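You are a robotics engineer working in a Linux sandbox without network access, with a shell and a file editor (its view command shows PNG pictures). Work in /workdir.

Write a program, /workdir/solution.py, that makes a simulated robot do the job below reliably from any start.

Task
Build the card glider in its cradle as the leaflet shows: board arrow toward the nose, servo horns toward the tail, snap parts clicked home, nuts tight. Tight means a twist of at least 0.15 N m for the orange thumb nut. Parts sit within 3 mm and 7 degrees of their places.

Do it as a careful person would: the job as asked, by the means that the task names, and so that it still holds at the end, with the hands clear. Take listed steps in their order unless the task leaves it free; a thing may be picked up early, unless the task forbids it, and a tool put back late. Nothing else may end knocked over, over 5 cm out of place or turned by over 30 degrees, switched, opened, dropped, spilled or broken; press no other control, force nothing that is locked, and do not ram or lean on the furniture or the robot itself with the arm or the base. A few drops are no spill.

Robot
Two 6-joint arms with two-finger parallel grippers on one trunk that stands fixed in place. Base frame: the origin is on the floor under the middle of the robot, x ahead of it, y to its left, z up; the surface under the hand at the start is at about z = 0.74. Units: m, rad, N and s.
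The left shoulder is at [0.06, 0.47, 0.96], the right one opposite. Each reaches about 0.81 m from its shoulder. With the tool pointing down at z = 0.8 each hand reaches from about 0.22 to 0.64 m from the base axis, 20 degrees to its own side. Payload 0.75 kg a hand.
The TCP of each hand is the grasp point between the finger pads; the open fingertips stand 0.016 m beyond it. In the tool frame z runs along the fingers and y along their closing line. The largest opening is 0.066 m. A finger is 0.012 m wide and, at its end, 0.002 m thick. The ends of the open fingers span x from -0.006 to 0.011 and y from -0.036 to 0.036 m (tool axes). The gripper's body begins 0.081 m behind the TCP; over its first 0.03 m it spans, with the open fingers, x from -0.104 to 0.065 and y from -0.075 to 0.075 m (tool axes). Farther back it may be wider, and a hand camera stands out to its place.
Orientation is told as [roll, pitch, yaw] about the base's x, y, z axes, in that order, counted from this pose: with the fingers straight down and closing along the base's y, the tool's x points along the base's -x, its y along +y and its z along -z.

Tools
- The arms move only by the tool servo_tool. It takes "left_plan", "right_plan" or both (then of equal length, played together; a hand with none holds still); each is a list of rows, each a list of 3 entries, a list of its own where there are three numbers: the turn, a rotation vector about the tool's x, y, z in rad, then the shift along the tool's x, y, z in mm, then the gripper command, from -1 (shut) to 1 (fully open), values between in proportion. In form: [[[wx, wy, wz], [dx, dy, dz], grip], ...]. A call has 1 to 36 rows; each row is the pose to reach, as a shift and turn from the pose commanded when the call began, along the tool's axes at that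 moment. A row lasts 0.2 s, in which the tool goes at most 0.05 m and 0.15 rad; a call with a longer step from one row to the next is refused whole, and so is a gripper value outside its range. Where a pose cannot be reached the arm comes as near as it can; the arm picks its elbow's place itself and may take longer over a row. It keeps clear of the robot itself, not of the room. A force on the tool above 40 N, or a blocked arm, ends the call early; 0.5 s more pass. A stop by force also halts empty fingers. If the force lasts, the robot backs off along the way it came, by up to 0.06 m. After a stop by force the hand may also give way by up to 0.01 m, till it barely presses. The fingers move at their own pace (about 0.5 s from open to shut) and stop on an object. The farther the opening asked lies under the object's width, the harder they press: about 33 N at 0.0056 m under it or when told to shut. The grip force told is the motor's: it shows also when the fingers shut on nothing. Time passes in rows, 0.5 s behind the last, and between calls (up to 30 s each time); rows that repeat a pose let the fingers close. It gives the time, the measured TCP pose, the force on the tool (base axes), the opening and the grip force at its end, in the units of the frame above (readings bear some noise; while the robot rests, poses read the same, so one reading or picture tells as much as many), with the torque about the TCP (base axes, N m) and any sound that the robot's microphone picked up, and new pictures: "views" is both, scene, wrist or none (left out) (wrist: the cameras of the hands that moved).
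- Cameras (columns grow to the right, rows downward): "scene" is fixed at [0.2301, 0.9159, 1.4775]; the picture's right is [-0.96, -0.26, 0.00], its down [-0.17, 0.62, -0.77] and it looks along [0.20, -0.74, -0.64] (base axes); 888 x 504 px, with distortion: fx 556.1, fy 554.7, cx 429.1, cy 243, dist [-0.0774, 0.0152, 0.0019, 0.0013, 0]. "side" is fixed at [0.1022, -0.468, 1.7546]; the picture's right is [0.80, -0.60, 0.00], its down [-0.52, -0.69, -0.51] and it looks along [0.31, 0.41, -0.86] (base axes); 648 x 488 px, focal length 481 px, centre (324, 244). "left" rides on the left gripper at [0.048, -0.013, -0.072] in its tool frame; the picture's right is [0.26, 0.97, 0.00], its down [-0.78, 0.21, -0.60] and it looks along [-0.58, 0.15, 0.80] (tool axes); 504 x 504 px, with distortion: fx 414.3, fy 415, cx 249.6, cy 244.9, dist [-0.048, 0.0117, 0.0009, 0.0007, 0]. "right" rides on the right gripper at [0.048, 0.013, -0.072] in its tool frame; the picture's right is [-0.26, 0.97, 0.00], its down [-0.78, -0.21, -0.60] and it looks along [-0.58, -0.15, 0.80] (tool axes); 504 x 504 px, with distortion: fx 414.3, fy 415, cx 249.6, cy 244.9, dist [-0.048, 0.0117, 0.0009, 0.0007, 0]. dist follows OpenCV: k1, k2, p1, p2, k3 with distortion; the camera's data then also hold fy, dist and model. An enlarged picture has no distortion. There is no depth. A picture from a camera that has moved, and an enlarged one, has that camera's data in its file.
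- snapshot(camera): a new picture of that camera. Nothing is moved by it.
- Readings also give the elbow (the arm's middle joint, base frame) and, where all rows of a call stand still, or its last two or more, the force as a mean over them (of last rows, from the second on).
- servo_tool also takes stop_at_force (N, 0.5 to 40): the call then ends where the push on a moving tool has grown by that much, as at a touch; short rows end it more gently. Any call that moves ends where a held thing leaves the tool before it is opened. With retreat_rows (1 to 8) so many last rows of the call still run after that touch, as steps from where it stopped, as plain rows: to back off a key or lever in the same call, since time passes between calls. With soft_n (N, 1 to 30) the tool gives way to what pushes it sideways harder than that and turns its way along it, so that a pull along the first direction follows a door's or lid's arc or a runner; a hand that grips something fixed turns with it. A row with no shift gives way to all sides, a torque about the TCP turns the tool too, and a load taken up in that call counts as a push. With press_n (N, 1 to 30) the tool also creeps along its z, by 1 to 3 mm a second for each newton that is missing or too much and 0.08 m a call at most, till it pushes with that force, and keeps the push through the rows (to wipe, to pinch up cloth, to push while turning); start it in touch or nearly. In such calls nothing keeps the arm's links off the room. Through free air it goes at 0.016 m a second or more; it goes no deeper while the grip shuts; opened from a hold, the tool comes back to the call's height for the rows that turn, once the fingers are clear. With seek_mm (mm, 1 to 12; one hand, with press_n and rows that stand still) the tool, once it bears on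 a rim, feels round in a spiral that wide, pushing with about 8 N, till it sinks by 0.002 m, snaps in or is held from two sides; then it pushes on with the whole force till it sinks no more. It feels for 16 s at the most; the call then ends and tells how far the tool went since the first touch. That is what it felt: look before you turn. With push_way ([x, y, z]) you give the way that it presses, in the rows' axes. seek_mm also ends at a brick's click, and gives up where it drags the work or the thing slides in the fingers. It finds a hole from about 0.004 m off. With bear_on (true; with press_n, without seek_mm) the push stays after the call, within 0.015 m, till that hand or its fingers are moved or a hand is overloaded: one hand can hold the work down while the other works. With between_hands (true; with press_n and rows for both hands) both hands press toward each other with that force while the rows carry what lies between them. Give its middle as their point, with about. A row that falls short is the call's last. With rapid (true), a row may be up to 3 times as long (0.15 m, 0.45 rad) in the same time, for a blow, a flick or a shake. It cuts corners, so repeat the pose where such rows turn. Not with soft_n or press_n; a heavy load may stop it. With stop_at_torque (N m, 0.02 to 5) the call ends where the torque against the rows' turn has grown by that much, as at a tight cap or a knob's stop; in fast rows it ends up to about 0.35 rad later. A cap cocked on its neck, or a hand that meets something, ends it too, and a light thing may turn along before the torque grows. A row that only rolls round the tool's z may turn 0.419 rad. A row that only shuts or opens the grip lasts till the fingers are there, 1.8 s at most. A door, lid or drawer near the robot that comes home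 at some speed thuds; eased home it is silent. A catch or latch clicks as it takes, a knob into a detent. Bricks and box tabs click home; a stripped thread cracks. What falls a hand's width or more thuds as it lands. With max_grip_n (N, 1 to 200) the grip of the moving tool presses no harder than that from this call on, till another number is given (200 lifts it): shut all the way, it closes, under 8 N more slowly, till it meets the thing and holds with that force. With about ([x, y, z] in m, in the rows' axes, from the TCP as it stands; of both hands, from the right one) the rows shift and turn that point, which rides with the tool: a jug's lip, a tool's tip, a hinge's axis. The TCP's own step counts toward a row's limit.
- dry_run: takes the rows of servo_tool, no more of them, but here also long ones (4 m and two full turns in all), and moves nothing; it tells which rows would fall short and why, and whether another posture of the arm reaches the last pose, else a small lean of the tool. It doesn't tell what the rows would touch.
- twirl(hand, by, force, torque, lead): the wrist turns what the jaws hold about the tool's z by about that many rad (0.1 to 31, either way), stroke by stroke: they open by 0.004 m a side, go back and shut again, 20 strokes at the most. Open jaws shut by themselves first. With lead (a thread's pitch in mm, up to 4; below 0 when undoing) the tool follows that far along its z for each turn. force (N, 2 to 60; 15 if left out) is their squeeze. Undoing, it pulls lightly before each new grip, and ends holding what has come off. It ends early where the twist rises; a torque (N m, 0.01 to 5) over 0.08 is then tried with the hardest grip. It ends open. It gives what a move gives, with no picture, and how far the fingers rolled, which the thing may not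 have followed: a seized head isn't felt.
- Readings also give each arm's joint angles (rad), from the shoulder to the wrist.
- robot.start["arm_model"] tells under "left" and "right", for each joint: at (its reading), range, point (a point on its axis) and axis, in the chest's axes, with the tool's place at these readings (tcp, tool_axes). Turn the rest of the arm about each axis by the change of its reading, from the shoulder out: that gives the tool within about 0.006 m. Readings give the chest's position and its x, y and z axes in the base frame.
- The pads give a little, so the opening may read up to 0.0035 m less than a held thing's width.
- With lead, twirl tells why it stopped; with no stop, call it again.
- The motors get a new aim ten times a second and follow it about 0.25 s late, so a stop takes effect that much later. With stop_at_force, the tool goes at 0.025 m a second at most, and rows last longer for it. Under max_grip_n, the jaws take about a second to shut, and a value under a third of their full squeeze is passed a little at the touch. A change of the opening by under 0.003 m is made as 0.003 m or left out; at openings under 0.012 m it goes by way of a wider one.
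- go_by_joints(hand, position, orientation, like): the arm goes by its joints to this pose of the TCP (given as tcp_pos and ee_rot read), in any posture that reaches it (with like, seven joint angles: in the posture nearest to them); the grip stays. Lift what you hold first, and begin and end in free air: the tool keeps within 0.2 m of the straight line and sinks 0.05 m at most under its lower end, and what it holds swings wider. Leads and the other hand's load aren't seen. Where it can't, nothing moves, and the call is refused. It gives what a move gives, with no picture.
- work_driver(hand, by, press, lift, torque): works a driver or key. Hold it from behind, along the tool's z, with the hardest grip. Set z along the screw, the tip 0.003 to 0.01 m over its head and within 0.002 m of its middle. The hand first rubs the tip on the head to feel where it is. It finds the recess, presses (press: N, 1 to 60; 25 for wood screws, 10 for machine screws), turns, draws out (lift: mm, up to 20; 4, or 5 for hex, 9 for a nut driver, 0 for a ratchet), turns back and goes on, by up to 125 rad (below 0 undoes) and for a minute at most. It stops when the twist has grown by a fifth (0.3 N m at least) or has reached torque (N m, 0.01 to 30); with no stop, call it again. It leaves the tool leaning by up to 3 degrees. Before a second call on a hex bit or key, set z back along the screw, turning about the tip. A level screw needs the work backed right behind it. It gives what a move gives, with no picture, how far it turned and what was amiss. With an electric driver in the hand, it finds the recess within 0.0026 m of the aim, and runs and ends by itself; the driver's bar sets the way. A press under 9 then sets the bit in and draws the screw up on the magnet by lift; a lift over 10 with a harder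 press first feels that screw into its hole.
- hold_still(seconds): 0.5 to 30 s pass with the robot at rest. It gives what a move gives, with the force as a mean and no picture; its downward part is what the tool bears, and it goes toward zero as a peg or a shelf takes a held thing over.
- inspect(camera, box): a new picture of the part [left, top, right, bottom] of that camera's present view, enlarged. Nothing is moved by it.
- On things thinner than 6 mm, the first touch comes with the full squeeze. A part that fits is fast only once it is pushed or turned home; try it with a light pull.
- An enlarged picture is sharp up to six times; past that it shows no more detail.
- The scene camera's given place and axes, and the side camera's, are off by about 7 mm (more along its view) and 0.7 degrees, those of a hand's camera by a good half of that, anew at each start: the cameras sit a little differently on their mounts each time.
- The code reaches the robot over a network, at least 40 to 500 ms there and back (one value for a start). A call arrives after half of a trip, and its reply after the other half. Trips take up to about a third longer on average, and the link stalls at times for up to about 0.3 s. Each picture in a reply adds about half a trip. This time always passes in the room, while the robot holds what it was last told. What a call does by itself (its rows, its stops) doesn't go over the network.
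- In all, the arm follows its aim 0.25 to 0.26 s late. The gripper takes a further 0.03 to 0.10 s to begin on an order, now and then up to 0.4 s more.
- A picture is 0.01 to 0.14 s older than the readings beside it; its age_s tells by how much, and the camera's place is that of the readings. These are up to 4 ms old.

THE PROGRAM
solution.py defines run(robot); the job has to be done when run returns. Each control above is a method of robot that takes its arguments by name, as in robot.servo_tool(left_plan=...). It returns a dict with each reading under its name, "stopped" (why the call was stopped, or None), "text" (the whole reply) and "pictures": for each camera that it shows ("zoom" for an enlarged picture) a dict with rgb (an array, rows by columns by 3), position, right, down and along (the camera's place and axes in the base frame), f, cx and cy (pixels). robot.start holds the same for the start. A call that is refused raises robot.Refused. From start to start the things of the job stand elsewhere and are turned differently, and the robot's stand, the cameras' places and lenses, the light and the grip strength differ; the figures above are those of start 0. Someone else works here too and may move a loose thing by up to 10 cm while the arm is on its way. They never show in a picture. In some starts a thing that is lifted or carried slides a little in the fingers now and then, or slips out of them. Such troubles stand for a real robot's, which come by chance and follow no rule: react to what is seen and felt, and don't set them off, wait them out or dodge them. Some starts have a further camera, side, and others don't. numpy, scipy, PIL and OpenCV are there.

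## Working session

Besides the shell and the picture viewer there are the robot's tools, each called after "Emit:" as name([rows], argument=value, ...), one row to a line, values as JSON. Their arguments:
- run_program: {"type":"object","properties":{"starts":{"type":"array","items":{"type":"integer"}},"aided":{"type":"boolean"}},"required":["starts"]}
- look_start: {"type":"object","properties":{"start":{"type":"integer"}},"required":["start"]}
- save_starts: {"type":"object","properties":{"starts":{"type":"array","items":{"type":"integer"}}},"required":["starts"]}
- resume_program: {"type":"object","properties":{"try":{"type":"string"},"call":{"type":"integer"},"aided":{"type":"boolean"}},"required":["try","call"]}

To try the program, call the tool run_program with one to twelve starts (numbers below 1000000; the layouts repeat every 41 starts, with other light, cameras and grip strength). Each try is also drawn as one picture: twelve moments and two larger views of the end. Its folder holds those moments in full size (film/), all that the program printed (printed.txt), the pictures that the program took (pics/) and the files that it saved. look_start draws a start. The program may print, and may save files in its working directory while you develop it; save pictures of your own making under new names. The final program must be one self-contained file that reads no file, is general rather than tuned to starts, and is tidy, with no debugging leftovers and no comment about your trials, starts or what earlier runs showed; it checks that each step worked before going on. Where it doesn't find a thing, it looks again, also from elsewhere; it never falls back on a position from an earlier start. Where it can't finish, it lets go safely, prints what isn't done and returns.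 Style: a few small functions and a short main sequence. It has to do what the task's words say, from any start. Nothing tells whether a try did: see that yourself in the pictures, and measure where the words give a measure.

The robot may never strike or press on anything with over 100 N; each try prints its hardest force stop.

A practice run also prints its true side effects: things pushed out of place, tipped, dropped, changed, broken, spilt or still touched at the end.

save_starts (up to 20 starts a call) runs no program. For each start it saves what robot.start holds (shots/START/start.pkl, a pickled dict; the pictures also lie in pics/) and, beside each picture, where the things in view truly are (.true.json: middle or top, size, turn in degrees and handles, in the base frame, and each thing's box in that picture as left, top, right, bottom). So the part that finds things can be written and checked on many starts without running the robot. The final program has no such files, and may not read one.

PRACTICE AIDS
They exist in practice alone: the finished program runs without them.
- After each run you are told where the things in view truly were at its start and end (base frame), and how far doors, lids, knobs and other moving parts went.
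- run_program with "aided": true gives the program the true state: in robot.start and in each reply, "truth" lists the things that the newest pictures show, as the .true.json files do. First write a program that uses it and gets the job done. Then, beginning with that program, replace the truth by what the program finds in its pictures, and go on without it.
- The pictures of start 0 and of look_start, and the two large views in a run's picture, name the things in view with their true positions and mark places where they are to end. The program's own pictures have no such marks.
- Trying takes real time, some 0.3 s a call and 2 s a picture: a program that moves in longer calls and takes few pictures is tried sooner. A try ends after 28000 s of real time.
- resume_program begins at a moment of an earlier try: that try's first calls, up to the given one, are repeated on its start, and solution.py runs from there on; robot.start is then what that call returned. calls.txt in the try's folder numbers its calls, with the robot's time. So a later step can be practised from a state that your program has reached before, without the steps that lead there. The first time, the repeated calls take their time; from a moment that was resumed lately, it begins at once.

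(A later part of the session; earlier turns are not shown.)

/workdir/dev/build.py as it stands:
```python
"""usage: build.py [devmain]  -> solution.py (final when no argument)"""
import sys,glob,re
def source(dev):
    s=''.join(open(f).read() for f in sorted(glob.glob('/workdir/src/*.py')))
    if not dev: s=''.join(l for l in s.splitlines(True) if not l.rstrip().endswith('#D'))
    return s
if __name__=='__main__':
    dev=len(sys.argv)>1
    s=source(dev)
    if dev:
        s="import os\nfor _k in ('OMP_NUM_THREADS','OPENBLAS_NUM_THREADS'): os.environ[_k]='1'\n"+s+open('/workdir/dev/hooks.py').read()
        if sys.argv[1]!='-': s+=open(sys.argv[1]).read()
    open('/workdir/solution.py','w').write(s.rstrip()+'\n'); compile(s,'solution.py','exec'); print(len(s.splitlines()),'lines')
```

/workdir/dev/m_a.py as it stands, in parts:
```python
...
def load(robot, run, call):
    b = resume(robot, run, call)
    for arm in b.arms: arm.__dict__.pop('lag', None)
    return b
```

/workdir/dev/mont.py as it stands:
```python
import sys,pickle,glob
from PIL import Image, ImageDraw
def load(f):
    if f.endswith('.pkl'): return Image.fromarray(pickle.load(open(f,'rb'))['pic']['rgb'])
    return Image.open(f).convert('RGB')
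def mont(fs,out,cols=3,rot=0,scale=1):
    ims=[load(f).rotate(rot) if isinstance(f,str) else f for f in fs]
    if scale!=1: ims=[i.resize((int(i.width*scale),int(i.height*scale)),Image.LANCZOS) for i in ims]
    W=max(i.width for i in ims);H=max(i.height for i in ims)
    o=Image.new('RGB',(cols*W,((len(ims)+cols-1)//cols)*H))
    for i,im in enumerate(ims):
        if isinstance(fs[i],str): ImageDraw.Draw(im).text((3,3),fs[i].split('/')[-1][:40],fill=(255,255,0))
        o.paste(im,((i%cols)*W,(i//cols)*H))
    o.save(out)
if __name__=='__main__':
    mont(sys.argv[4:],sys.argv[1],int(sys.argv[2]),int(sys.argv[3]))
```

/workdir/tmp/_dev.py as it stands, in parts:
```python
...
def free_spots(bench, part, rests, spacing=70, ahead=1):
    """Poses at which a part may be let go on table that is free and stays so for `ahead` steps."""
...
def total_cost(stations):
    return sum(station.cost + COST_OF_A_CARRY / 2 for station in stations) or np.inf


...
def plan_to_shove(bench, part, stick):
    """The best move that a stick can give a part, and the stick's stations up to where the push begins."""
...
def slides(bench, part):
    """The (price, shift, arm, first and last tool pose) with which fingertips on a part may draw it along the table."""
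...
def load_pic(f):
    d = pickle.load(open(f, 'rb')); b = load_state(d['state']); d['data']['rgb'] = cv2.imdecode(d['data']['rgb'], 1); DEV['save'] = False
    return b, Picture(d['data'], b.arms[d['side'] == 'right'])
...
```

View /workdir/tmp/a.png

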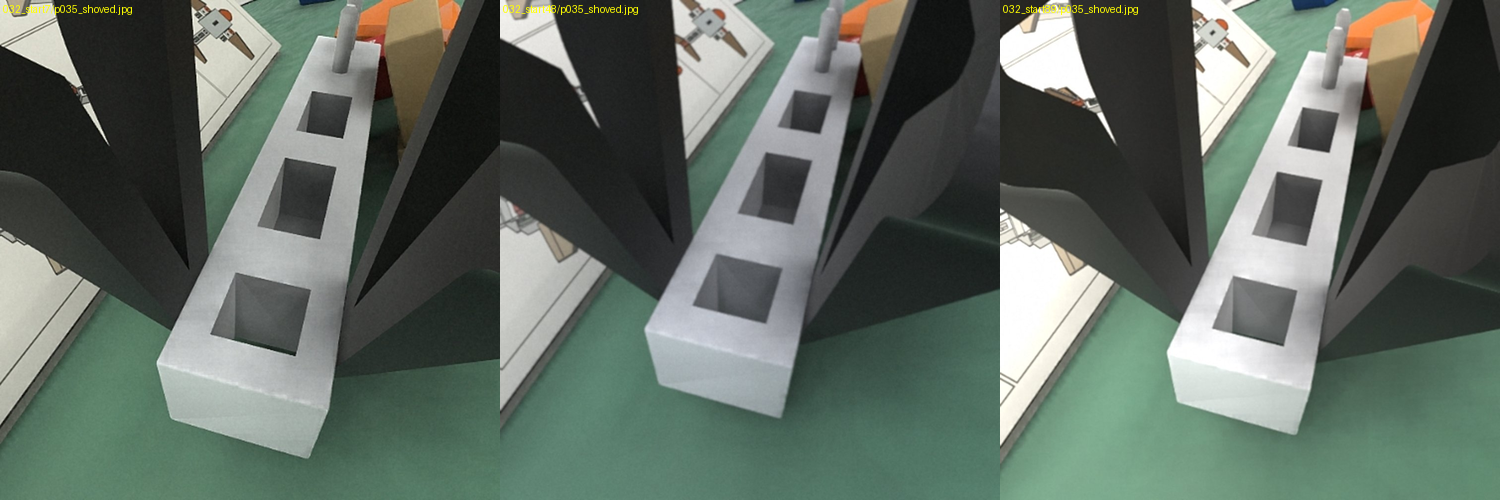

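```bash
cd /workdir && cat > tmp/t66.py <<'E'
from env import *
import glob
for s in (48,89):
    last=None
    for f in sorted(glob.glob(f'/workdir/runs/032_start{s}/rec/p*.pkl')):
        d=pickle.load(open(f,'rb')); tr=d['state']['dev']['truth'] or []
        n=[t for t in tr if t['name']=='glider nose']; r=[t for t in tr if t['name']=='glider receiver']
        print(s,f[-8:-4],d['side'],'nose',n and (n[0]['centre'],n[0]['yaw']),'recv',r and (r[0]['centre'],r[0]['yaw'])) if (n or r) else None
E
timeout 100 dev/py tmp/t66.py; sed -n '/SHOVE/,$p' runs/032_start48/log.txt | cut -c1-200 | head -90
```

```text
48 p000 left nose ([0.606, -0.059, 0.752], 136.0) recv ([0.622, 0.026, 0.75], -25.0)
48 p001 left nose ([0.606, -0.059, 0.752], 136.0) recv ([0.622, 0.026, 0.75], -25.0)
48 p002 left nose ([0.606, -0.059, 0.752], 136.0) recv ([0.622, 0.026, 0.75], -25.0)
48 p003 left nose ([0.606, -0.059, 0.752], 136.0) recv ([0.622, 0.026, 0.75], -25.0)
48 p004 left nose ([0.606, -0.059, 0.752], 136.0) recv ([0.622, 0.026, 0.75], -25.0)
48 p005 left nose ([0.606, -0.059, 0.752], 136.0) recv ([0.622, 0.026, 0.75], -25.0)
48 p006 right nose ([0.606, -0.059, 0.752], 136.0) recv ([0.622, 0.026, 0.75], -25.0)
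48 p007 right nose ([0.606, -0.059, 0.752], 136.0) recv ([0.622, 0.026, 0.75], -25.0)
48 p008 right nose ([0.606, -0.059, 0.752], 136.0) recv ([0.622, 0.026, 0.75], -25.0)
48 p009 right nose ([0.606, -0.059, 0.752], 136.0) recv ([0.622, 0.026, 0.75], -25.0)
48 p010 right nose ([0.606, -0.059, 0.752], 136.0) recv ([0.622, 0.026, 0.75], -25.0)
48 p011 right nose ([0.606, -0.059, 0.752], 136.0) recv ([0.622, 0.026, 0.75], -25.0)
48 p012 right nose ([0.606, -0.059, 0.752], 136.0) recv ([0.622, 0.026, 0.75], -25.0)
48 p013 right nose ([0.606, -0.059, 0.752], 136.0) recv ([0.622, 0.026, 0.75], -25.0)
48 p014 right nose ([0.606, -0.059, 0.752], 136.0) recv ([0.622, 0.026, 0.75], -25.0)
48 p015 right nose ([0.606, -0.059, 0.752], 136.0) recv ([0.622, 0.026, 0.75], -25.0)
48 p016 left nose ([0.606, -0.059, 0.752], 136.0) recv ([0.622, 0.026, 0.75], -25.0)
48 p017 left nose ([0.606, -0.059, 0.752], 136.0) recv ([0.622, 0.026, 0.75], -25.0)
48 p018 left nose ([0.606, -0.059, 0.752], 136.0) recv ([0.622, 0.026, 0.75], -25.0)
48 p019 left nose ([0.606, -0.059, 0.752], 136.0) recv ([0.622, 0.026, 0.75], -25.0)
48 p020 left nose ([0.606, -0.059, 0.752], 136.0) recv ([0.622, 0.026, 0.75], -25.0)
48 p021 left nose ([0.606, -0.059, 0.752], 136.0) recv ([0.622, 0.026, 0.75], -25.0)
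48 p022 left nose ([0.606, -0.059, 0.752], 136.0) recv ([0.622, 0.026, 0.75], -25.0)
48 p023 left nose ([0.606, -0.059, 0.752], 136.0) recv ([0.622, 0.026, 0.75], -25.0)
48 p024 left nose ([0.606, -0.059, 0.752], 136.0) recv ([0.622, 0.026, 0.75], -25.0)
48 p025 left nose ([0.606, -0.059, 0.752], 136.0) recv ([0.622, 0.026, 0.75], -25.0)
48 p026 left nose ([0.606, -0.059, 0.752], 136.0) recv ([0.622, 0.026, 0.75], -25.0)
48 p027 left nose ([0.606, -0.059, 0.752], 136.0) recv ([0.622, 0.026, 0.75], -25.0)
48 p028 left nose ([0.606, -0.059, 0.752], 136.0) recv ([0.622, 0.026, 0.75], -25.0)
48 p029 right nose ([0.606, -0.059, 0.752], 136.0) recv ([0.622, 0.026, 0.75], -25.0)
48 p030 left nose ([0.606, -0.059, 0.752], 136.0) recv ([0.622, 0.026, 0.75], -25.0)
48 p031 left nose ([0.606, -0.059, 0.752], 136.0) recv ([0.622, 0.026, 0.75], -25.0)
48 p032 left nose ([0.606, -0.059, 0.752], 136.0) recv ([0.622, 0.026, 0.75], -25.0)
48 p033 left nose ([0.606, -0.059, 0.752], 136.0) recv ([0.622, 0.026, 0.75], -25.0)
48 p034 left nose ([0.606, -0.059, 0.752], 136.0) recv ([0.622, 0.026, 0.75], -25.0)
48 p035 left nose ([0.606, -0.059, 0.752], 136.0) recv ([0.625, -0.018, 0.75], -5.0)
48 p036 left nose ([0.606, -0.059, 0.752], 136.0) recv ([0.625, -0.018, 0.75], -5.0)
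48 p037 right nose ([0.529, -0.106, 0.752], 147.0) recv ([0.625, -0.018, 0.75], -5.0)
48 p038 right nose ([0.529, -0.106, 0.752], 147.0) recv ([0.625, -0.018, 0.75], -5.0)
48 p039 right nose ([0.529, -0.106, 0.752], 147.0) recv ([0.637, -0.01, 0.806], -20.0)
48 p040 left nose ([0.529, -0.106, 0.752], 147.0) recv ([0.272, 0.027, 0.75], 31.0)
48 p041 left nose ([0.529, -0.106, 0.752], 147.0) recv ([0.272, 0.027, 0.75], 31.0)
48 p042 left nose ([0.529, -0.106, 0.752], 147.0) recv ([0.272, 0.027, 0.75], 31.0)
48 p043 left nose ([0.529, -0.106, 0.752], 147.0) recv ([0.273, 0.015, 0.788], 31.0)
48 p044 left nose ([0.529, -0.106, 0.752], 147.0) recv ([0.463, 0.113, 0.81], -90.0)
48 p045 left nose ([0.529, -0.106, 0.752], 147.0) recv ([0.46, 0.116, 0.787], -90.0)
48 p046 left nose ([0.529, -0.106, 0.752], 147.0) recv ([0.46, 0.115, 0.775], -90.0)
89 p000 left nose ([0.606, -0.059, 0.752], 136.0) recv ([0.622, 0.026, 0.75], -25.0)
89 p001 left nose ([0.606, -0.059, 0.752], 136.0) recv ([0.622, 0.026, 0.75], -25.0)
89 p002 left nose ([0.606, -0.059, 0.752], 136.0) recv ([0.622, 0.026, 0.75], -25.0)
89 p003 left nose ([0.606, -0.059, 0.752], 136.0) recv ([0.622, 0.026, 0.75], -25.0)
89 p004 left nose ([0.606, -0.059, 0.752], 136.0) recv ([0.622, 0.026, 0.75], -25.0)
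89 p005 left nose ([0.606, -0.059, 0.752], 136.0) recv ([0.622, 0.026, 0.75], -25.0)
89 p006 right nose ([0.606, -0.059, 0.752], 136.0) recv ([0.622, 0.026, 0.75], -25.0)
89 p007 right nose ([0.606, -0.059, 0.752], 136.0) recv ([0.622, 0.026, 0.75], -25.0)
89 p008 right nose ([0.606, -0.059, 0.752], 136.0) recv ([0.622, 0.026, 0.75], -25.0)
89 p009 right nose ([0.606, -0.059, 0.752], 136.0) recv ([0.622, 0.026, 0.75], -25.0)
89 p010 right nose ([0.606, -0.059, 0.752], 136.0) recv ([0.622, 0.026, 0.75], -25.0)
89 p011 right nose ([0.606, -0.059, 0.752], 136.0) recv ([0.622, 0.026, 0.75], -25.0)
89 p012 right nose ([0.606, -0.059, 0.752], 136.0) recv ([0.622, 0.026, 0.75], -25.0)
89 p013 right nose ([0.606, -0.059, 0.752], 136.0) recv ([0.622, 0.026, 0.75], -25.0)
89 p014 right nose ([0.606, -0.059, 0.752], 136.0) recv ([0.622, 0.026, 0.75], -25.0)
89 p015 right nose ([0.606, -0.059, 0.752], 136.0) recv ([0.622, 0.026, 0.75], -25.0)
89 p016 left nose ([0.606, -0.059, 0.752], 136.0) recv ([0.622, 0.026, 0.75], -25.0)
89 p017 left nose ([0.606, -0.059, 0.752], 136.0) recv ([0.622, 0.026, 0.75], -25.0)
89 p018 left nose ([0.606, -0.059, 0.752], 136.0) recv ([0.622, 0.026, 0.75], -25.0)
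89 p019 left nose ([0.606, -0.059, 0.752], 136.0) recv ([0.622, 0.026, 0.75], -25.0)
89 p020 left nose ([0.606, -0.059, 0.752], 136.0) recv ([0.622, 0.026, 0.75], -25.0)
89 p021 left nose ([0.606, -0.059, 0.752], 136.0) recv ([0.622, 0.026, 0.75], -25.0)
89 p022 left nose ([0.606, -0.059, 0.752], 136.0) recv ([0.622, 0.026, 0.75], -25.0)
89 p023 left nose ([0.606, -0.059, 0.752], 136.0) recv ([0.622, 0.026, 0.75], -25.0)
89 p024 left nose ([0.606, -0.059, 0.752], 136.0) recv ([0.622, 0.026, 0.75], -25.0)
89 p025 left nose ([0.606, -0.059, 0.752], 136.0) recv ([0.622, 0.026, 0.75], -25.0)
89 p026 left nose ([0.606, -0.059, 0.752], 136.0) recv ([0.622, 0.026, 0.75], -25.0)
89 p027 left nose ([0.606, -0.059, 0.752], 136.0) recv ([0.622, 0.026, 0.75], -25.0)
89 p028 left nose ([0.606, -0.059, 0.752], 136.0) recv ([0.622, 0.026, 0.75], -25.0)
89 p029 right nose ([0.606, -0.059, 0.752], 136.0) recv ([0.622, 0.026, 0.75], -25.0)
89 p030 left nose ([0.606, -0.059, 0.752], 136.0) recv ([0.622, 0.026, 0.75], -25.0)
89 p031 left nose ([0.606, -0.059, 0.752], 136.0) recv ([0.622, 0.026, 0.75], -25.0)
89 p032 left nose ([0.606, -0.059, 0.752], 136.0) recv ([0.622, 0.026, 0.75], -25.0)
89 p033 left nose ([0.606, -0.059, 0.752], 136.0) recv ([0.622, 0.026, 0.75], -25.0)
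89 p034 left nose ([0.606, -0.059, 0.752], 136.0) recv ([0.622, 0.026, 0.75], -25.0)
89 p035 left nose ([0.606, -0.059, 0.752], 136.0) recv ([0.626, -0.018, 0.75], -9.0)
89 p036 left nose ([0.606, -0.059, 0.752], 136.0) recv ([0.626, -0.018, 0.75], -9.0)
89 p037 right nose ([0.606, -0.059, 0.752], 136.0) recv ([0.626, -0.018, 0.75], -9.0)
89 p038 right nose ([0.606, -0.059, 0.752], 136.0) recv ([0.626, -0.018, 0.75], -9.0)
89 p039 right nose ([0.606, -0.062, 0.752], 134.0) recv ([0.629, -0.004, 0.784], -19.0)
89 p040 left nose ([0.606, -0.062, 0.752], 134.0) recv ([0.274, 0.029, 0.75], 31.0)
89 p041 left nose ([0.606, -0.062, 0.752], 134.0) recv ([0.274, 0.029, 0.75], 31.0)
89 p042 left nose ([0.606, -0.062, 0.752], 134.0) recv ([0.274, 0.029, 0.75], 31.0)
89 p043 left nose ([0.606, -0.062, 0.752], 134.0) recv ([0.266, 0.018, 0.788], 31.0)
89 p044 left nose ([0.606, -0.062, 0.752], 134.0) recv ([0.462, 0.114, 0.809], -90.0)
89 p045 left nose ([0.606, -0.062, 0.752], 134.0) recv ([0.459, 0.114, 0.788], -90.0)
89 p046 left nose ([0.606, -0.062, 0.752], 134.0) recv ([0.459, 0.115, 0.775], -90.0)
  97 p030   253s SHOVE receiver [ -0. -45.   0.] | left w28 o42 c0.0 at [461. 486.] | left w28 o42 c2.5 at [636. 127.]
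  97 p030   253s swing left False 0 room 38.96 wanted 20 out False False
  99 p031   270s again boom 0.84 [-0.34 -0.17 0.31 | 0.16 0.18 -0.01] 4.51
  99 p031   270s turned boom 0.64 [0.28 0.04 0.48 | -0.38 -0.18 0.02] 3.13
 102 p032   274s again boom 0.85 [0.01 -0.10 -0.09 | 0.29 0.07 -0.03] 4.74
 103 p032   276s    close 14 [-0.91 -0.03 -1.36 | 0.01 0.27 0.18] [2.9, -0.4, 4.3]
 104 p032   277s    close 0 [-0.81 -0.23 1.51 | 0.06 0.25 0.12] [2.2, -0.6, 5.9]
 105 p032   278s    close 0 [-0.90 0.40 0.41 | 0.07 0.25 0.13] [2.3, -0.2, 4.8]
 106 p032   280s shut 26.90 28 [-0.40 0.84 -0.37 | -0.27 -0.06 -0.09]
 108 p033   282s held boom 0.82 555 [0.42 0.05 0.39 | -0.64 0.16 -0.28]
 108 p033   282s swing left False 35 room 31.57 wanted 20 out False True
 111 p034   292s cradle left 0.00 0 [0.00 0.00 0.00 | 0.00 0.00 0.00] prior 1.98
 111 p034   292s   cradle not taken
 111 p034   292s held boom 0.75 555 [-0.12 -0.03 0.12 | 0.16 -0.10 0.00]
 112 p034   295s    close 14 [-0.40 -1.49 0.83 | -0.32 0.04 0.25] [0.8, -0.6, 3.7]
 113 p034   297s    close 14 [0.04 0.13 0.34 | -0.26 0.02 0.15] [-1.0, 0.7, 3.9]
 114 p034   298s    close 0 [0.64 1.51 -0.98 | 0.15 0.15 -0.05] [-15.9, 9.0, 4.4]
 115 p034   300s    close 0 [1.01 1.51 -1.01 | 0.27 0.21 -0.06] [-11.1, 6.6, 2.0]
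 116 p034   301s    close 0 [1.11 1.51 -1.01 | 0.27 0.21 -0.06] [-9.6, 6.0, 1.3]
 117 p034   302s    close 0 [0.55 -0.08 -1.24 | -0.24 0.29 -0.06] [7.5, -3.9, 0.4]
 118 p034   306s    shoved [-0.03 0.19 0.29 | 0.26 0.02 -0.08] [-19.0, 12.5, 3.5]
 120 p035   309s swing left False 0 room 21.07 wanted 20 out True False
 122 p035   313s    down [-0.16 0.65 7.44 | 0.05 0.03 -0.08] [-0.6, 0.0, 3.8]
 123 p035   315s    down [-0.92 0.57 3.93 | 0.12 0.26 -0.20] [-7.0, 3.6, 2.6]
 124 p035   316s    down [-1.01 0.38 2.52 | 0.13 0.26 -0.20] [-5.5, 3.7, 3.9]
 125 p035   318s    down [-0.23 -1.22 -0.16 | -0.04 -0.03 -0.16] [-1.0, 0.6, 3.5]
 126 p035   319s    down [0.33 -1.42 -0.65 | -0.13 -0.21 -0.13] [-1.3, 1.3, 5.9]
 127 p035   321s    down [0.84 -1.41 -0.86 | -0.07 -0.29 0.16] [-10.0, 5.2, 9.2]
 130 p035   325s swing left False 0 room 29.02 wanted 20 out False False
 132 p036   328s cradle left 0.72 462 [0.34 -0.41 -0.01 | -0.08 0.01 -0.13] prior 2.01
 132 p036   328s lettering [ 0.65 -0.1   0.    0.  ]
 132 p036   328s closely receiver 0.67 level [0.67 0.67 0.67 0.67] lean [0.67 0.67 0.67 0.67] [-2.08 -3.50 -0.73 | -0.38 0.12 20.59] up [-0. -0.  1.] truth [ -2.74 -10.33  -0.65  -0.84   0.12]
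 132 p036   328s again nose 0.72 [0.02 0.04 0.24 | 0.25 0.14 -0.31] 2.58
 132 p036   328s again boom 0.51 [-0.40 -1.39 -0.78 | -0.74 0.11 -0.06] 1.59
 132 p036   328s PLAN receiver | right w20 o41 c9.5 lean 47 at [622. -28.] | right w20 o23 c3.8 lean 45 at [270.  20.] | left w34 o48 c0.0 lean 0 at [270.  20.] | left w34 o48 c0.1 lean 0 at [459. 106
 132 p036   328s swing left False 0 room 32.10 wanted 20 out False False
 133 p036   337s swing right False 0 room 32.61 wanted 20 out False False
 135 p037   342s again receiver 0.73 [0.32 -0.60 -0.46 | -0.32 -0.09 0.12] 2.50
 138 p038   346s again receiver 0.66 [-0.23 -0.76 -0.22 | -0.09 0.03 0.10] 2.30
 139 p038   348s    close 14 [0.84 -0.20 0.50 | -0.32 -0.38 0.19] [-17.7, -10.5, 6.9]
 140 p038   350s    close 0 [1.37 -0.90 1.40 | -0.49 -0.41 -0.07] [-18.6, -10.8, 6.0]
 141 p038   351s    close 0 [0.96 0.68 1.94 | 0.05 -0.08 -0.11] [-12.3, -6.5, 5.3]
 142 p038   352s    close 0 [-1.21 0.96 -0.76 | -0.15 0.07 0.43] [-18.1, -12.1, 6.9]
 143 p038   354s    close 0 [-1.25 1.20 -0.75 | -0.03 0.15 0.51] [-7.1, -4.6, 4.4]
 144 p038   355s    close 0 [-0.80 0.55 -1.01 | -0.16 0.34 0.12] [-18.0, -11.0, 7.4]
 145 p038   357s shut 19.10 20 [0.29 1.04 0.76 | -0.32 0.22 0.08]
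 147 p039   360s held receiver 0.76 219 [-0.33 0.27 5.24 | -1.98 0.19 -1.50]
 147 p039   360s swing right False 35 room 21.86 wanted 19.86 out False True
 149 p039   366s    down [-1.15 -1.02 5.47 | -0.34 -0.15 0.14] [-7.4, -8.9, 6.0]
 150 p039   368s    down [-1.00 -0.67 4.03 | -0.23 -0.08 0.14] [-7.0, -9.2, 6.0]
 151 p039   369s    down [1.59 1.69 3.25 | 0.34 -0.64 -0.22] [-4.6, -5.6, 5.2]
 152 p039   371s    down [0.00 1.36 0.25 | 0.20 -0.40 -0.22] [-7.4, -7.6, 5.1]
 153 p039   372s    down [-0.04 1.64 -0.03 | 0.24 -0.27 -0.14] [-7.5, -8.7, 7.3]
 156 p039   377s CHECKPOINT set down real 463 cpu 108
 156 p039   377s swing right False 0 room 24.50 wanted 20 out False False
 158 p039   383s swing left False 0 room 32.12 wanted 20 out False False
 160 p040   388s cradle left 0.76 126 [-0.50 0.08 -0.84 | 0.12 -0.01 -0.03] prior 1.86
 160 p040   388s lettering [0.95 0.   0.   0.  ]
 160 p040   388s closely receiver 0.54 level [0.53 0.53 0.53 0.59] lean [0.5  0.54 0.54 0.59] [-0.23 0.62 0.04 | -0.48 3.34 0.65] up [-0.06 -0.01  1.  ] truth [-2.09 -4.57  0.03 -0.37  3.37]
 160 p040   388s again nut 0.62 [-1.55 2.15 1.67 | -0.37 -0.26 -1.31] 1.92
 160 p040   388s again right wing 0.79 [0.63 -1.30 0.33 | 0.15 -0.11 -0.11] 3.80
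 160 p040   388s again servo 0.63 [-1.04 1.38 -0.80 | 0.18 0.76 0.33] 2.34
 160 p040   388s PLAN receiver | left w34 o48 c0.0 lean 3 at [269.  22.] | left w34 o48 c0.1 lean 0 at [460. 106.]
 160 p040   388s swing left False 0 room 31.23 wanted 20 out False False
 162 p041   396s again receiver 0.64 [0.85 0.01 -0.93 | 0.05 -2.95 -0.62] 2.35
 165 p042   400s again receiver 0.66 [0.23 -0.13 -0.48 | 0.25 -0.53 0.01] 2.68
 166 p042   402s    close 14 [0.81 0.01 0.33 | -0.15 0.26 0.08] [-5.5, 11.5, 3.0]
 167 p042   404s    close 0 [0.92 0.14 0.37 | -0.07 0.12 0.20] [-0.3, -0.8, 4.5]
 168 p042   405s shut 32.80 34 [-0.91 -0.33 -0.36 | -0.00 0.14 -0.21]
 170 p043   408s held receiver 0.64 256 [0.01 -0.12 -0.34 | 0.44 -0.10 0.05]
 170 p043   408s swing left False 35 room 17.69 wanted 15.69 out False False
 173 p044   416s cradle left 0.72 1351 [-0.22 0.00 0.09 | -0.03 0.04 -0.18] prior 1.79
 173 p044   416s base 0.73 1021 [-0.01 0.01 0.01 | 0.04 0.01 -0.00] shifted 0.73 [-0.01 0.01 0.01 | 0.04 0.01 -0.00]
 173 p044   416s held receiver 0.62 256 [0.01 -0.05 0.02 | 0.08 0.03 0.14]
 173 p044   416s OFF [1.37 3.42 34.81 | 0.35 -0.57 0.14]
 175 p045   420s cradle left 0.69 1308 [-0.14 0.07 0.17 | -0.01 -0.01 -0.10] prior 1.78
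 175 p045   420s base 0.71 919 [-0.03 -0.01 0.05 | 0.02 0.02 0.01] shifted 0.71 [-0.03 -0.01 0.05 | 0.02 0.02 0.01]
 175 p045   420s held receiver 0.65 258 [-0.10 0.08 0.25 | -0.25 0.07 -0.10]
 175 p045   420s OFF [-1.53 -0.21 11.90 | -0.26 0.01 -0.06]
 175 p045   420s CHECKPOINT lined up real 520 cpu 119
 175 p045   420s    lower [-0.19 1.53 11.90 | 0.01 0.26 -0.06] lead -6 [-6.5, 6.6, 2.7]
 176 p045   424s    lower [-0.23 0.40 10.61 | -0.10 0.15 -0.17] lead -3 [-1.3, 1.6, 4.2]
 177 p045   425s    lower [-0.37 0.85 7.70 | 0.02 0.25 -0.15] lead -5 [-4.3, 3.9, 4.0]
 178 p045   427s    lower [-0.37 0.86 7.50 | 0.02 0.25 -0.15] lead -5 [-3.9, 4.2, 3.0]
 179 p045   428s    lower [-0.47 0.57 5.50 | 0.02 0.25 -0.14] lead -6 [-6.7, 6.5, 4.3]
 180 p045   430s    lower [-0.17 0.57 4.00 | 0.03 0.26 -0.02] lead -7 [-6.3, 5.8, 4.4]
 181 p045   431s    lower [-0.82 0.77 -0.22 | 0.21 0.36 -0.00] lead -7 [-10.5, 11.0, 5.1]
 181 p045   431s HEIGHT receiver -0.22
 185 p046   436s cradle left 0.67 1816 [-0.56 -0.47 -0.01 | 0.10 -0.03 0.08] prior 1.77
 185 p046   436s base 0.69 1497 [-0.03 -0.02 0.05 | -0.04 0.02 0.01] shifted 0.69 [-0.03 -0.02 0.05 | -0.04 0.02 0.01]
```

```bash
cd /workdir && cat tmp/t65.py; sed -n '/choosing how to bring/,$p' src/08_plan.py; for s in 40 894170 443652 749904 583676 827462 21768 160119 501476 164121 484136 245014; do echo -n "$((s%41)) "; done; echo; grep -l "SLIDE" runs/*/log.txt | tr '\n' ' '
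```

```text
from env import *
import time
for f in ['027_start7/rec/p030','027_start7/rec/p033','027_start7/rec/p057','025_start13/rec/p042']:
    b,_=load_pic(f'/workdir/runs/{f}.pkl'); p=[q for q in b.loose if q.kind==('battery' if '13' in f[:12] else 'receiver')][0]; stick=[q for q in b.loose if q.kind=='boom'][0]
    t=time.time(); print(f,p.middle,stick.middle,stick.where[2,2])
    t=time.time(); move,st=plan_to_shove(b,p,stick)
    print(move,[(s.arm.side,round(float(s.cost),1),s.where[:2,3].round(),s.tool[:3,3].round(),s.tool[:3,2]) for s in st],time.time()-t)
    if st:
        print('   end joints',st[-1].arm.joints_for(pose(1.2*move)@st[-1].tool),'up',st[-1].where[:3,2])
        p.where=pose(move)@p.where
        place=dict(STEPS)[p.kind]; st=plan_to_seat(b,p,b.cradle@shift(*place),carry(b.cradle,HULL.middle))
        print('   then',[(s.arm.side,s.grasp.width,round(float(s.cost),1),s.where[:2,3].round(),s.tool[:3,3].round(),s.tool[:3,2]) for s in st])
# ---------------------------------------------------------------- choosing how to bring a part within reach

STICK_GAP = 8


def has_way(bench, things, points, move):
    """Whether these points can make a move along the table and come no closer to things than is safe."""
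    rooms = [bench.room_on_table(things, points + share * move).min() for share in (0, 0.1, 0.3, 0.6, 1)]
    return min(rooms) > min(rooms[0], 4) - 1


def outlook(bench, part, spots, move):
    """The price of taking a part to one of these spots after a move; if there is no way, nearer counts as better."""
    here, part.where = part.where, pose(move) @ part.where
    cost, distance = total_cost(plan(bench, part, spots)), min(norm(part.middle - arm.shoulder) for arm in bench.arms)
    part.where = here
    return min(cost, 40) + distance / 20


def stick_poses(bench, part, stick, move):
    """The poses, upright or rolled, from which a stick has room to give a part this move with its tail end."""
    things, lane = bench.things(part, stick), shift(*part.middle[:2]) @ spin(z=np.arctan2(-move[1], -move[0]))
    behind = carry(inv(lane) @ part.where, part.shape.corners)[:, 0].max() + STICK_GAP
    for roll in (0, 25, -25):
        hovering = lying(stick.shape, (0, 0), 0, spin(x=roll * DEG), TABLE_Z + 4)
        for aside in (0, 4, -4, 8, -8, 12, -12):
            start = lane @ shift(behind - carry(hovering, stick.shape.corners)[:, 0].min(), aside) @ hovering
            points = carry(start, stick.shape.points)
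            if all(clearance(things, points + share * move).min() > 4 for share in (0, 0.6, 1.2)):
                yield start
                break


def plan_to_shove(bench, part, stick):
    """The best move that a stick can give a part, and the stick's stations up to where the push begins."""
    worth = partial(outlook, bench, part, free_spots(bench, part, [], 200))
    things, points = bench.things(part, stick), carry(part.where, part.shape.points)
    moves = [turn((0, 0, heading * DEG))[:, 0] * length for heading in range(0, 360, 15) for length in (45, 70)]
    offers = [(worth(move), move) for move in moves
              if has_way(bench, things, points, move) and list(stick_poses(bench, part, stick, move))]
    at_rest = worth(np.zeros(3))
    for price, move in sorted(offers, key=lambda offer: offer[0])[:5]:
        ways = [plan_to_seat(bench, stick, start, part.middle) for start in stick_poses(bench, part, stick, move)]
        for stations in sorted(filter(None, ways), key=total_cost) if price < at_rest - 1 else ():
            arm, end = stations[-1].arm, pose(1.2 * move) @ stations[-1].tool
            if arm.strain(end) < np.inf and hand_room(things, end, stations[-1].opening) > 0:
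                return move, stations
    return None, []


def flats(part):
    """Points on level faces of a part, near its centre of mass and well inside their edges."""
    eye = carry(part.where, part.shape.balance) + (0, 0, 2000)
    rays = unit(np.insert(pixel_grid((-20, -20), (20, 20), 4), 2, -2000, axis=2))
    distances = trace([(part.shape, part.where)], eye, rays.reshape(-1, 3))[0].reshape(rays.shape[:2])
    uneven = cv2.morphologyEx(distances, cv2.MORPH_GRADIENT, np.ones((3, 3)))
    return (eye + rays * distances[..., None])[(uneven < 2) & (distances < FAR)]


def touches(bench, part):
    """For points on top of a part, the easiest (price, point, arm, tool) that sets shut fingertips there."""
    things, tips = bench.things(), finger(0)[0][:4] * (1, 0, 1)
    for arm, point in itertools.product(bench.arms, flats(part)):
        heading = np.arctan2(*(point - arm.shoulder)[1::-1])
        tools = np.array([spin(z=heading + aside * DEG) @ spin(y=-lean * DEG) @ DOWN @ spin(z=roll)
                          for aside in (0, 10, -10, 25, -25) for lean in range(10, 56, 2) for roll in (0, np.pi)])
        tools[:, :3, 3] = [point - min(carry(tool, tips), key=lambda tip: tip[2]) for tool in tools]
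        prices = efforts(arm, tools)
        prices, tool = min(((prices[i] + crowding(hand_room(things, shift(z=2.5) @ tools[i], 0)), tools[i])
                            for i in np.argsort(prices)[:6]), key=lambda entry: entry[0])
        yield prices + norm(point[:2] - part.middle[:2]) / 10, point, arm, tool


def slides(bench, part):
    """The (price, shift, arm, first and last tool pose) with which fingertips on a part may draw it along the table."""
    things, points = bench.things(part), carry(part.where, part.shape.points)
    usable = sorted((touch for touch in touches(bench, part) if touch[0] < np.inf), key=lambda touch: touch[0])
    for heading, length in itertools.product(range(0, 360, 20), (22, 50)):
        way = turn((0, 0, heading * DEG))[:, 0]
        for price, point, arm, tool in usable if has_way(bench, things, points, length * way) else ():
            bearing = point + (0.6 * way - (0, 0, 0.5)) * (point[2] - TABLE_Z)
            tipping = max(clearance([(part.shape, part.where)], bearing[None])[0] + 1, 0)
            righting = np.cross(tool[:3, 2], (0, 0, -1))
            end = min((pose(point + length * way) @ spin(*share * righting) @ pose(-point) @ tool
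                       for share in (0, 0.05, 0.1, 0.2)), key=arm.strain)
            if tipping < 4 and arm.strain(end) < np.inf and hand_room(things, end, 0) > -1:
                yield price + tipping, length * way, arm, tool, end
                break


def plan_to_slide(bench, part):
    """The slide after which a part is easiest to take, or at least nearest to a shoulder."""
    worth = partial(outlook, bench, part, free_spots(bench, part, [], 200))
    best = min(slides(bench, part), key=lambda slide: slide[0] + worth(slide[1]), default=None)
    if best is None:
        raise Trouble(f'the {part.kind} is out of reach')
    return best[1:]


40 1 32 14 0 0 38 14 5 39 8 39 
runs/025_start13/log.txt runs/025_start7/log.txt runs/026_start7/log.txt runs/027_start7/log.txt 
```

```bash
cd /workdir && for r in 025_start13 025_start7 026_start7 027_start7; do echo "== $r"; grep -E "PLAN|SLIDE|slid|TROUBLE" runs/$r/log.txt | cut -c1-190 | head -24; done; ls -d runs/*_start* | awk -F'_start' '{print $2%41, $0}' | sort -n | awk '$1==13 || $1==7'
cat > tmp/t67.py <<'E'
from env import *
import time
for f in ['027_start7/rec/p030','032_start7/rec/p030','032_start48/rec/p030','032_start89/rec/p030','025_start13/rec/p042']:
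    b,_=load_pic(f'/workdir/runs/{f}.pkl'); p=[q for q in b.loose if q.kind==('battery' if '13' in f[:12] else 'receiver')][0]; stick=[q for q in b.loose if q.kind=='boom'][0]
    worth = partial(outlook, b, p, free_spots(b, p, [], 200))
    t=time.time(); ss=list(slides(b,p)); print(f,'rest',worth(np.zeros(3)),len(ss))
    for s in sorted(((s[0]+worth(s[1]),s[0],worth(s[1]),s[1],s[2].side) for s in ss),key=lambda s:s[0])[:3]: print('    ',s)
    print(time.time()-t)
    move,st=plan_to_shove(b,p,stick); print('   shove',move,total_cost(st),len(st), move is not None and worth(move))
E
timeout 500 dev/py tmp/t67.py
```

```text
== 025_start13
  52 p021   162s PLAN board | left w48 o62 c1.7 lean 30 at [552.  53.] | left w48 o62 c1.0 lean 30 at [390. 400.] | left w40 o54 c0.2 lean 15 at [390. 400.] | left w40 o54 c0.4 lean 15 at [4
  72 p025   210s PLAN board | left w40 o54 c0.2 lean 16 at [389. 399.] | left w40 o54 c0.4 lean 15 at [421.  16.]
 105 p032   280s PLAN receiver | left w20 o34 c0.0 lean 0 at [251. 166.] | left w20 o23 c0.5 lean 0 at [421.  66.]
 136 p039   350s PLAN battery
 136 p039   350s SLIDE battery right [ 2.51  2.9  14.21] [  8.68 -49.24   0.  ] 40.00
 139 p040   387s TROUBLE the battery is not where it was
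 145 p042   403s PLAN battery
 145 p042   403s SLIDE battery right [ 2.97  2.42 14.22] [  8.68 -49.24   0.  ] 40.00
 158 p043   454s    slid [8.51 -41.49 8.07 | -1.49 2.09 0.33] [20.6, 15.1, -4.6]
 163 p044   461s PLAN battery | right w60 o66 c1.8 lean 36 at [606. -73.] | right w60 o66 c1.1 lean 38 at [ 610. -440.] | right w30 o44 c0.0 lean 8 at [ 610. -440.] | right w30 o39 c0.4 lean
 188 p048   510s PLAN battery | right w30 o44 c0.0 lean 8 at [ 612. -439.] | right w30 o39 c0.4 lean 8 at [420. -36.]
 220 p055   578s PLAN boom | left w22 o36 c0.3 lean 7 at [271. 325.] | left w22 o36 c7.4 lean 49 at [377. 383.] | left w28 o42 c0.0 lean nan at [370. 379.] | left w28 o42 c0.3 lean 0 at [419
 240 p059   626s PLAN boom | left w28 o42 c0.0 lean 0 at [379. 386.] | left w28 o42 c0.3 lean 0 at [419. 182.]
 314 p069   754s PLAN servo | left w13 o27 c0.2 lean 15 at [313. 103.] | left w13 o22 c0.8 lean 15 at [477.  57.]
 348 p076   822s PLAN servo | left w13 o27 c0.0 lean 1 at [491. 193.] | left w13 o22 c0.2 lean 0 at [363.  57.]
 386 p083   900s PLAN servo | left w13 o27 c0.1 lean 7 at [262.  42.] | left w13 o27 c0.1 lean 8 at [420. 149.]
 420 p090   972s PLAN servo | left w13 o27 c1.4 lean 22 at [580. 160.] | left w13 o27 c0.8 lean 23 at [420. 193.]
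 481 p101  1096s PLAN tailplane | left w22 o36 c0.0 lean 1 at [488. 480.] | left w22 o36 c0.1 lean 0 at [420. 242.]
 515 p108  1159s PLAN fin | left w18 o32 c0.1 lean 1 at [414. 446.] | left w18 o32 c0.0 lean 0 at [420. 241.]
 543 p115  1216s PLAN left wing | right w60 o66 c0.8 lean 22 at [ 543. -381.] | right w60 o66 c2.5 lean 23 at [479.  -6.]
 595 p126  1321s PLAN right wing | right w60 o66 c0.4 lean 7 at [ 403. -239.] | right w60 o66 c0.2 lean 8 at [363.  -6.]
 635 p133  1394s PLAN nut | right w24 o38 c0.3 lean 21 at [ 347. -351.] | right w24 o38 c1.0 lean 23 at [479. -21.]
1036 p142  2232s PLAN nut | right w24 o38 c0.0 lean 0 at [ 468. -440.] | right w24 o38 c0.1 lean 0 at [363. -21.]
1276 p151  2770s PLAN hatch | left w44 o58 c0.2 lean 15 at [658. 415.] | left w44 o58 c0.6 lean 15 at [421.  12.]
== 025_start7
  53 p021   169s PLAN board | left w40 o66 c6.7 lean 30 at [640. 160.] | left w40 o54 c1.5 lean 30 at [459.  56.]
  92 p028   264s TROUBLE the receiver is not where it was
 152 p056   427s TROUBLE the receiver is not where it was
 224 p090   619s TROUBLE the receiver is not where it was
 283 p118   772s PLAN receiver
 283 p118   772s SLIDE receiver right [ 2.13 -5.38 13.75] [ -3.82 -21.67   0.  ] 48.00
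 286 p119   796s TROUBLE the receiver is not where it was
 361 p153   989s TROUBLE the receiver is not where it was
 433 p187  1179s TROUBLE the receiver is not where it was
 493 p215  1329s TROUBLE the receiver is not where it was
== 026_start7
  54 p022   183s PLAN board | left w40 o66 c6.7 lean 30 at [640. 160.] | left w40 o54 c1.5 lean 30 at [459.  56.]
 102 p029   294s PLAN receiver
 102 p029   294s SLIDE receiver right [ 2.13 -5.38 13.78] [-11.   -19.05   0.  ] 48.00
 114 p030   340s    slid [-9.75 -18.52 2.87 | -3.21 2.48 0.11] [11.0, 7.9, -7.0]
 120 p031   353s PLAN receiver
 120 p031   353s SLIDE receiver right [ 2.05 -5.48 13.9 ] [ -3.82 -21.67   0.  ] 50.00
 130 p032   388s    slid [-3.63 -22.30 -3.89 | -3.57 2.82 -0.14] [20.7, 13.6, -12.7]
 135 p033   396s PLAN receiver
 135 p033   396s SLIDE receiver right [ 2.13 -5.38 13.74] [ -3.82 -21.67   0.  ] 48.00
 146 p034   435s    slid [-3.31 -23.22 -4.04 | -1.80 1.51 -0.34] [10.5, 6.7, -10.5]
 152 p035   448s PLAN receiver
 152 p035   448s SLIDE receiver right [ 2.05 -5.48 13.89] [ -3.82 -21.67   0.  ] 50.00
 158 p036   478s    slid [-3.62 -22.01 -4.62 | -3.60 2.98 0.19] [20.2, 13.7, -11.6]
 163 p037   486s PLAN receiver
 163 p037   486s SLIDE receiver right [ 2.13 -5.38 13.74] [ -3.82 -21.67   0.  ] 48.00
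 174 p038   525s    slid [-4.19 -21.60 -3.47 | -1.58 1.22 -0.08] [21.8, 14.4, -11.6]
 180 p039   537s PLAN receiver
 180 p039   537s SLIDE receiver right [ 2.05 -5.48 13.87] [ -3.82 -21.67   0.  ] 50.00
 191 p040   574s    slid [-3.65 -22.62 -4.30 | -3.53 2.96 0.11] [20.0, 14.1, -12.6]
 196 p041   582s PLAN receiver
 196 p041   582s SLIDE receiver right [ 2.05 -5.48 13.85] [-11.   -19.05   0.  ] 50.00
 203 p042   619s    slid [-11.38 -18.67 -3.51 | -3.65 3.04 0.11] [19.8, 13.1, -11.6]
 209 p043   632s PLAN receiver
 209 p043   632s SLIDE receiver right [ 2.05 -5.48 13.87] [ -3.82 -21.67   0.  ] 50.00
== 027_start7
  54 p022   180s PLAN board | left w40 o66 c6.7 lean 30 at [640. 161.] | left w40 o54 c1.5 lean 30 at [459.  56.]
  94 p029   274s PLAN receiver | right w20 o31 c12.7 lean 44 at [620.  14.] | right w20 o34 c6.2 lean 45 at [ 390. -100.] | left w20 o34 c1.8 lean 30 at [ 390. -100.] | left w20 o23 c4.0 lea
 106 p031   306s TROUBLE the fingers missed the receiver
 110 p032   316s PLAN receiver
 110 p032   316s SLIDE receiver right [-1.93 -5.48 13.93] [  8.68 -49.24   0.  ] 50.00
 122 p033   360s    slid [9.06 -48.69 -2.05 | -3.46 2.83 -0.03] [20.6, 12.0, -11.6]
 129 p034   377s TROUBLE the receiver is not where it was
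 137 p038   398s PLAN receiver
 137 p038   398s SLIDE receiver right [-1.53 -5.87 13.82] [-25.  -43.3   0. ] 50.00
 154 p039   451s    slid [-25.15 -43.36 -3.94 | -5.59 6.95 0.16] [18.2, 14.4, -11.0]
 159 p040   458s PLAN receiver
 159 p040   458s SLIDE receiver right [ 2.11  2.59 13.72] [-25.  -43.3   0. ] 48.00
 165 p041   503s TROUBLE the right arm was stopped on its way
 170 p042   517s PLAN receiver
 170 p042   517s SLIDE receiver right [-2.02 -5.59 13.93] [-25.  -43.3   0. ] 52.00
 180 p043   555s    slid [-24.05 -43.23 -3.20 | -7.13 5.88 0.26] [17.8, 12.2, -10.8]
 185 p044   562s PLAN receiver
 185 p044   562s SLIDE receiver right [-1.94 -1.49 13.95] [-25.  -43.3   0. ] 50.00
 200 p045   611s    slid [-24.31 -45.27 -3.66 | -7.35 5.89 -0.46] [14.6, 10.3, -9.4]
 206 p046   624s PLAN receiver
 206 p046   624s SLIDE receiver right [-1.54 -1.89 13.93] [-25.  -43.3   0. ] 50.00
 219 p047   664s    slid [-24.70 -43.06 -4.49 | -5.80 6.82 0.16] [18.8, 15.3, -10.3]
 224 p048   672s PLAN receiver | right w20 o41 c12.7 lean 44 at [617.   9.] | right w20 o34 c5.7 lean 45 at [ 390. -100.] | left w20 o34 c1.8 lean 30 at [ 390. -100.] | left w20 o23 c4.0 lea
 235 p050   698s TROUBLE the fingers missed the receiver
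7 runs/018_start7
7 runs/025_start7
7 runs/026_start7
7 runs/027_start7
7 runs/032_start48
7 runs/032_start7
7 runs/032_start89
13 runs/025_start13
027_start7/rec/p030 rest 77.60415809229602 7
     (np.float64(63.19872033630085), np.float64(11.761618529082062), np.float64(51.43710180721879), array([-11.  , -19.05,   0.  ]), 'right')
     (np.float64(63.96262271627924), np.float64(11.283320141217912), np.float64(52.67930257506133), array([ -3.82, -21.67,   0.  ]), 'right')
     (np.float64(65.62442757127235), np.float64(9.579900836564315), np.float64(56.04452673470803), array([ 11.  , -19.05,   0.  ]), 'right')
9.798166513442993
   shove [ -0. -45.   0.] 9.54525239195219 2 53.50885770398773
032_start7/rec/p030 rest 77.58206099065585 7
     (np.float64(63.23203731673183), np.float64(11.774763347204187), np.float64(51.45727396952764), array([-11.  , -19.05,   0.  ]), 'right')
     (np.float64(63.8649388484562), np.float64(11.30075326978323), np.float64(52.56418557867297), array([ -3.82, -21.67,   0.  ]), 'right')
     (np.float64(65.20049888863481), np.float64(9.137548184627203), np.float64(56.062950704007605), array([ 11.  , -19.05,   0.  ]), 'right')
8.89189887046814
   shove [ -0. -45.   0.] 9.545907134854389 2 53.51881608824094
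032_start48/rec/p030 rest 77.54530014866809 7
     (np.float64(63.18159056341853), np.float64(11.751883178062203), np.float64(51.42970738535633), array([-11.  , -19.05,   0.  ]), 'right')
     (np.float64(63.88020825362795), np.float64(11.282229253021436), np.float64(52.597979000606514), array([ -3.82, -21.67,   0.  ]), 'right')
     (np.float64(65.16253570558095), np.float64(9.130112649384408), np.float64(56.032423056196535), array([ 11.  , -19.05,   0.  ]), 'right')
9.541020393371582
   shove [ -0. -45.   0.] 9.532988910345491 2 53.4599941129187
032_start89/rec/p030 rest 77.56088403387086 7
     (np.float64(63.28136279787603), np.float64(11.855924060906508), np.float64(51.42543873696952), array([-11.  , -19.05,   0.  ]), 'right')
     (np.float64(63.88473527282544), np.float64(11.382904186619404), np.float64(52.50183108620603), array([ -3.82, -21.67,   0.  ]), 'right')
     (np.float64(65.22942639679984), np.float64(10.80656879516998), np.float64(54.42285760162986), array([  3.82, -21.67,   0.  ]), 'right')
10.770255327224731
   shove [ -0. -45.   0.] 9.517899699279495 2 53.4518835512895
025_start13/rec/p042 rest 76.53609796208212 13
     (np.float64(48.27635845798069), np.float64(2.5500528812408447), np.float64(45.72630557673985), array([  8.68, -49.24,   0.  ]), 'right')
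     (np.float64(49.63194099397856), np.float64(2.5500528812408447), np.float64(47.081888112737715), array([ 25. , -43.3,   0. ]), 'right')
     (np.float64(57.535944614961075), np.float64(2.5500528812408447), np.float64(54.98589173372023), array([ 16.85, -14.14,   0.  ]), 'right')
29.898564338684082
   shove [ 0. 70.  0.] 32.531987919288326 6 46.35159104749037
```

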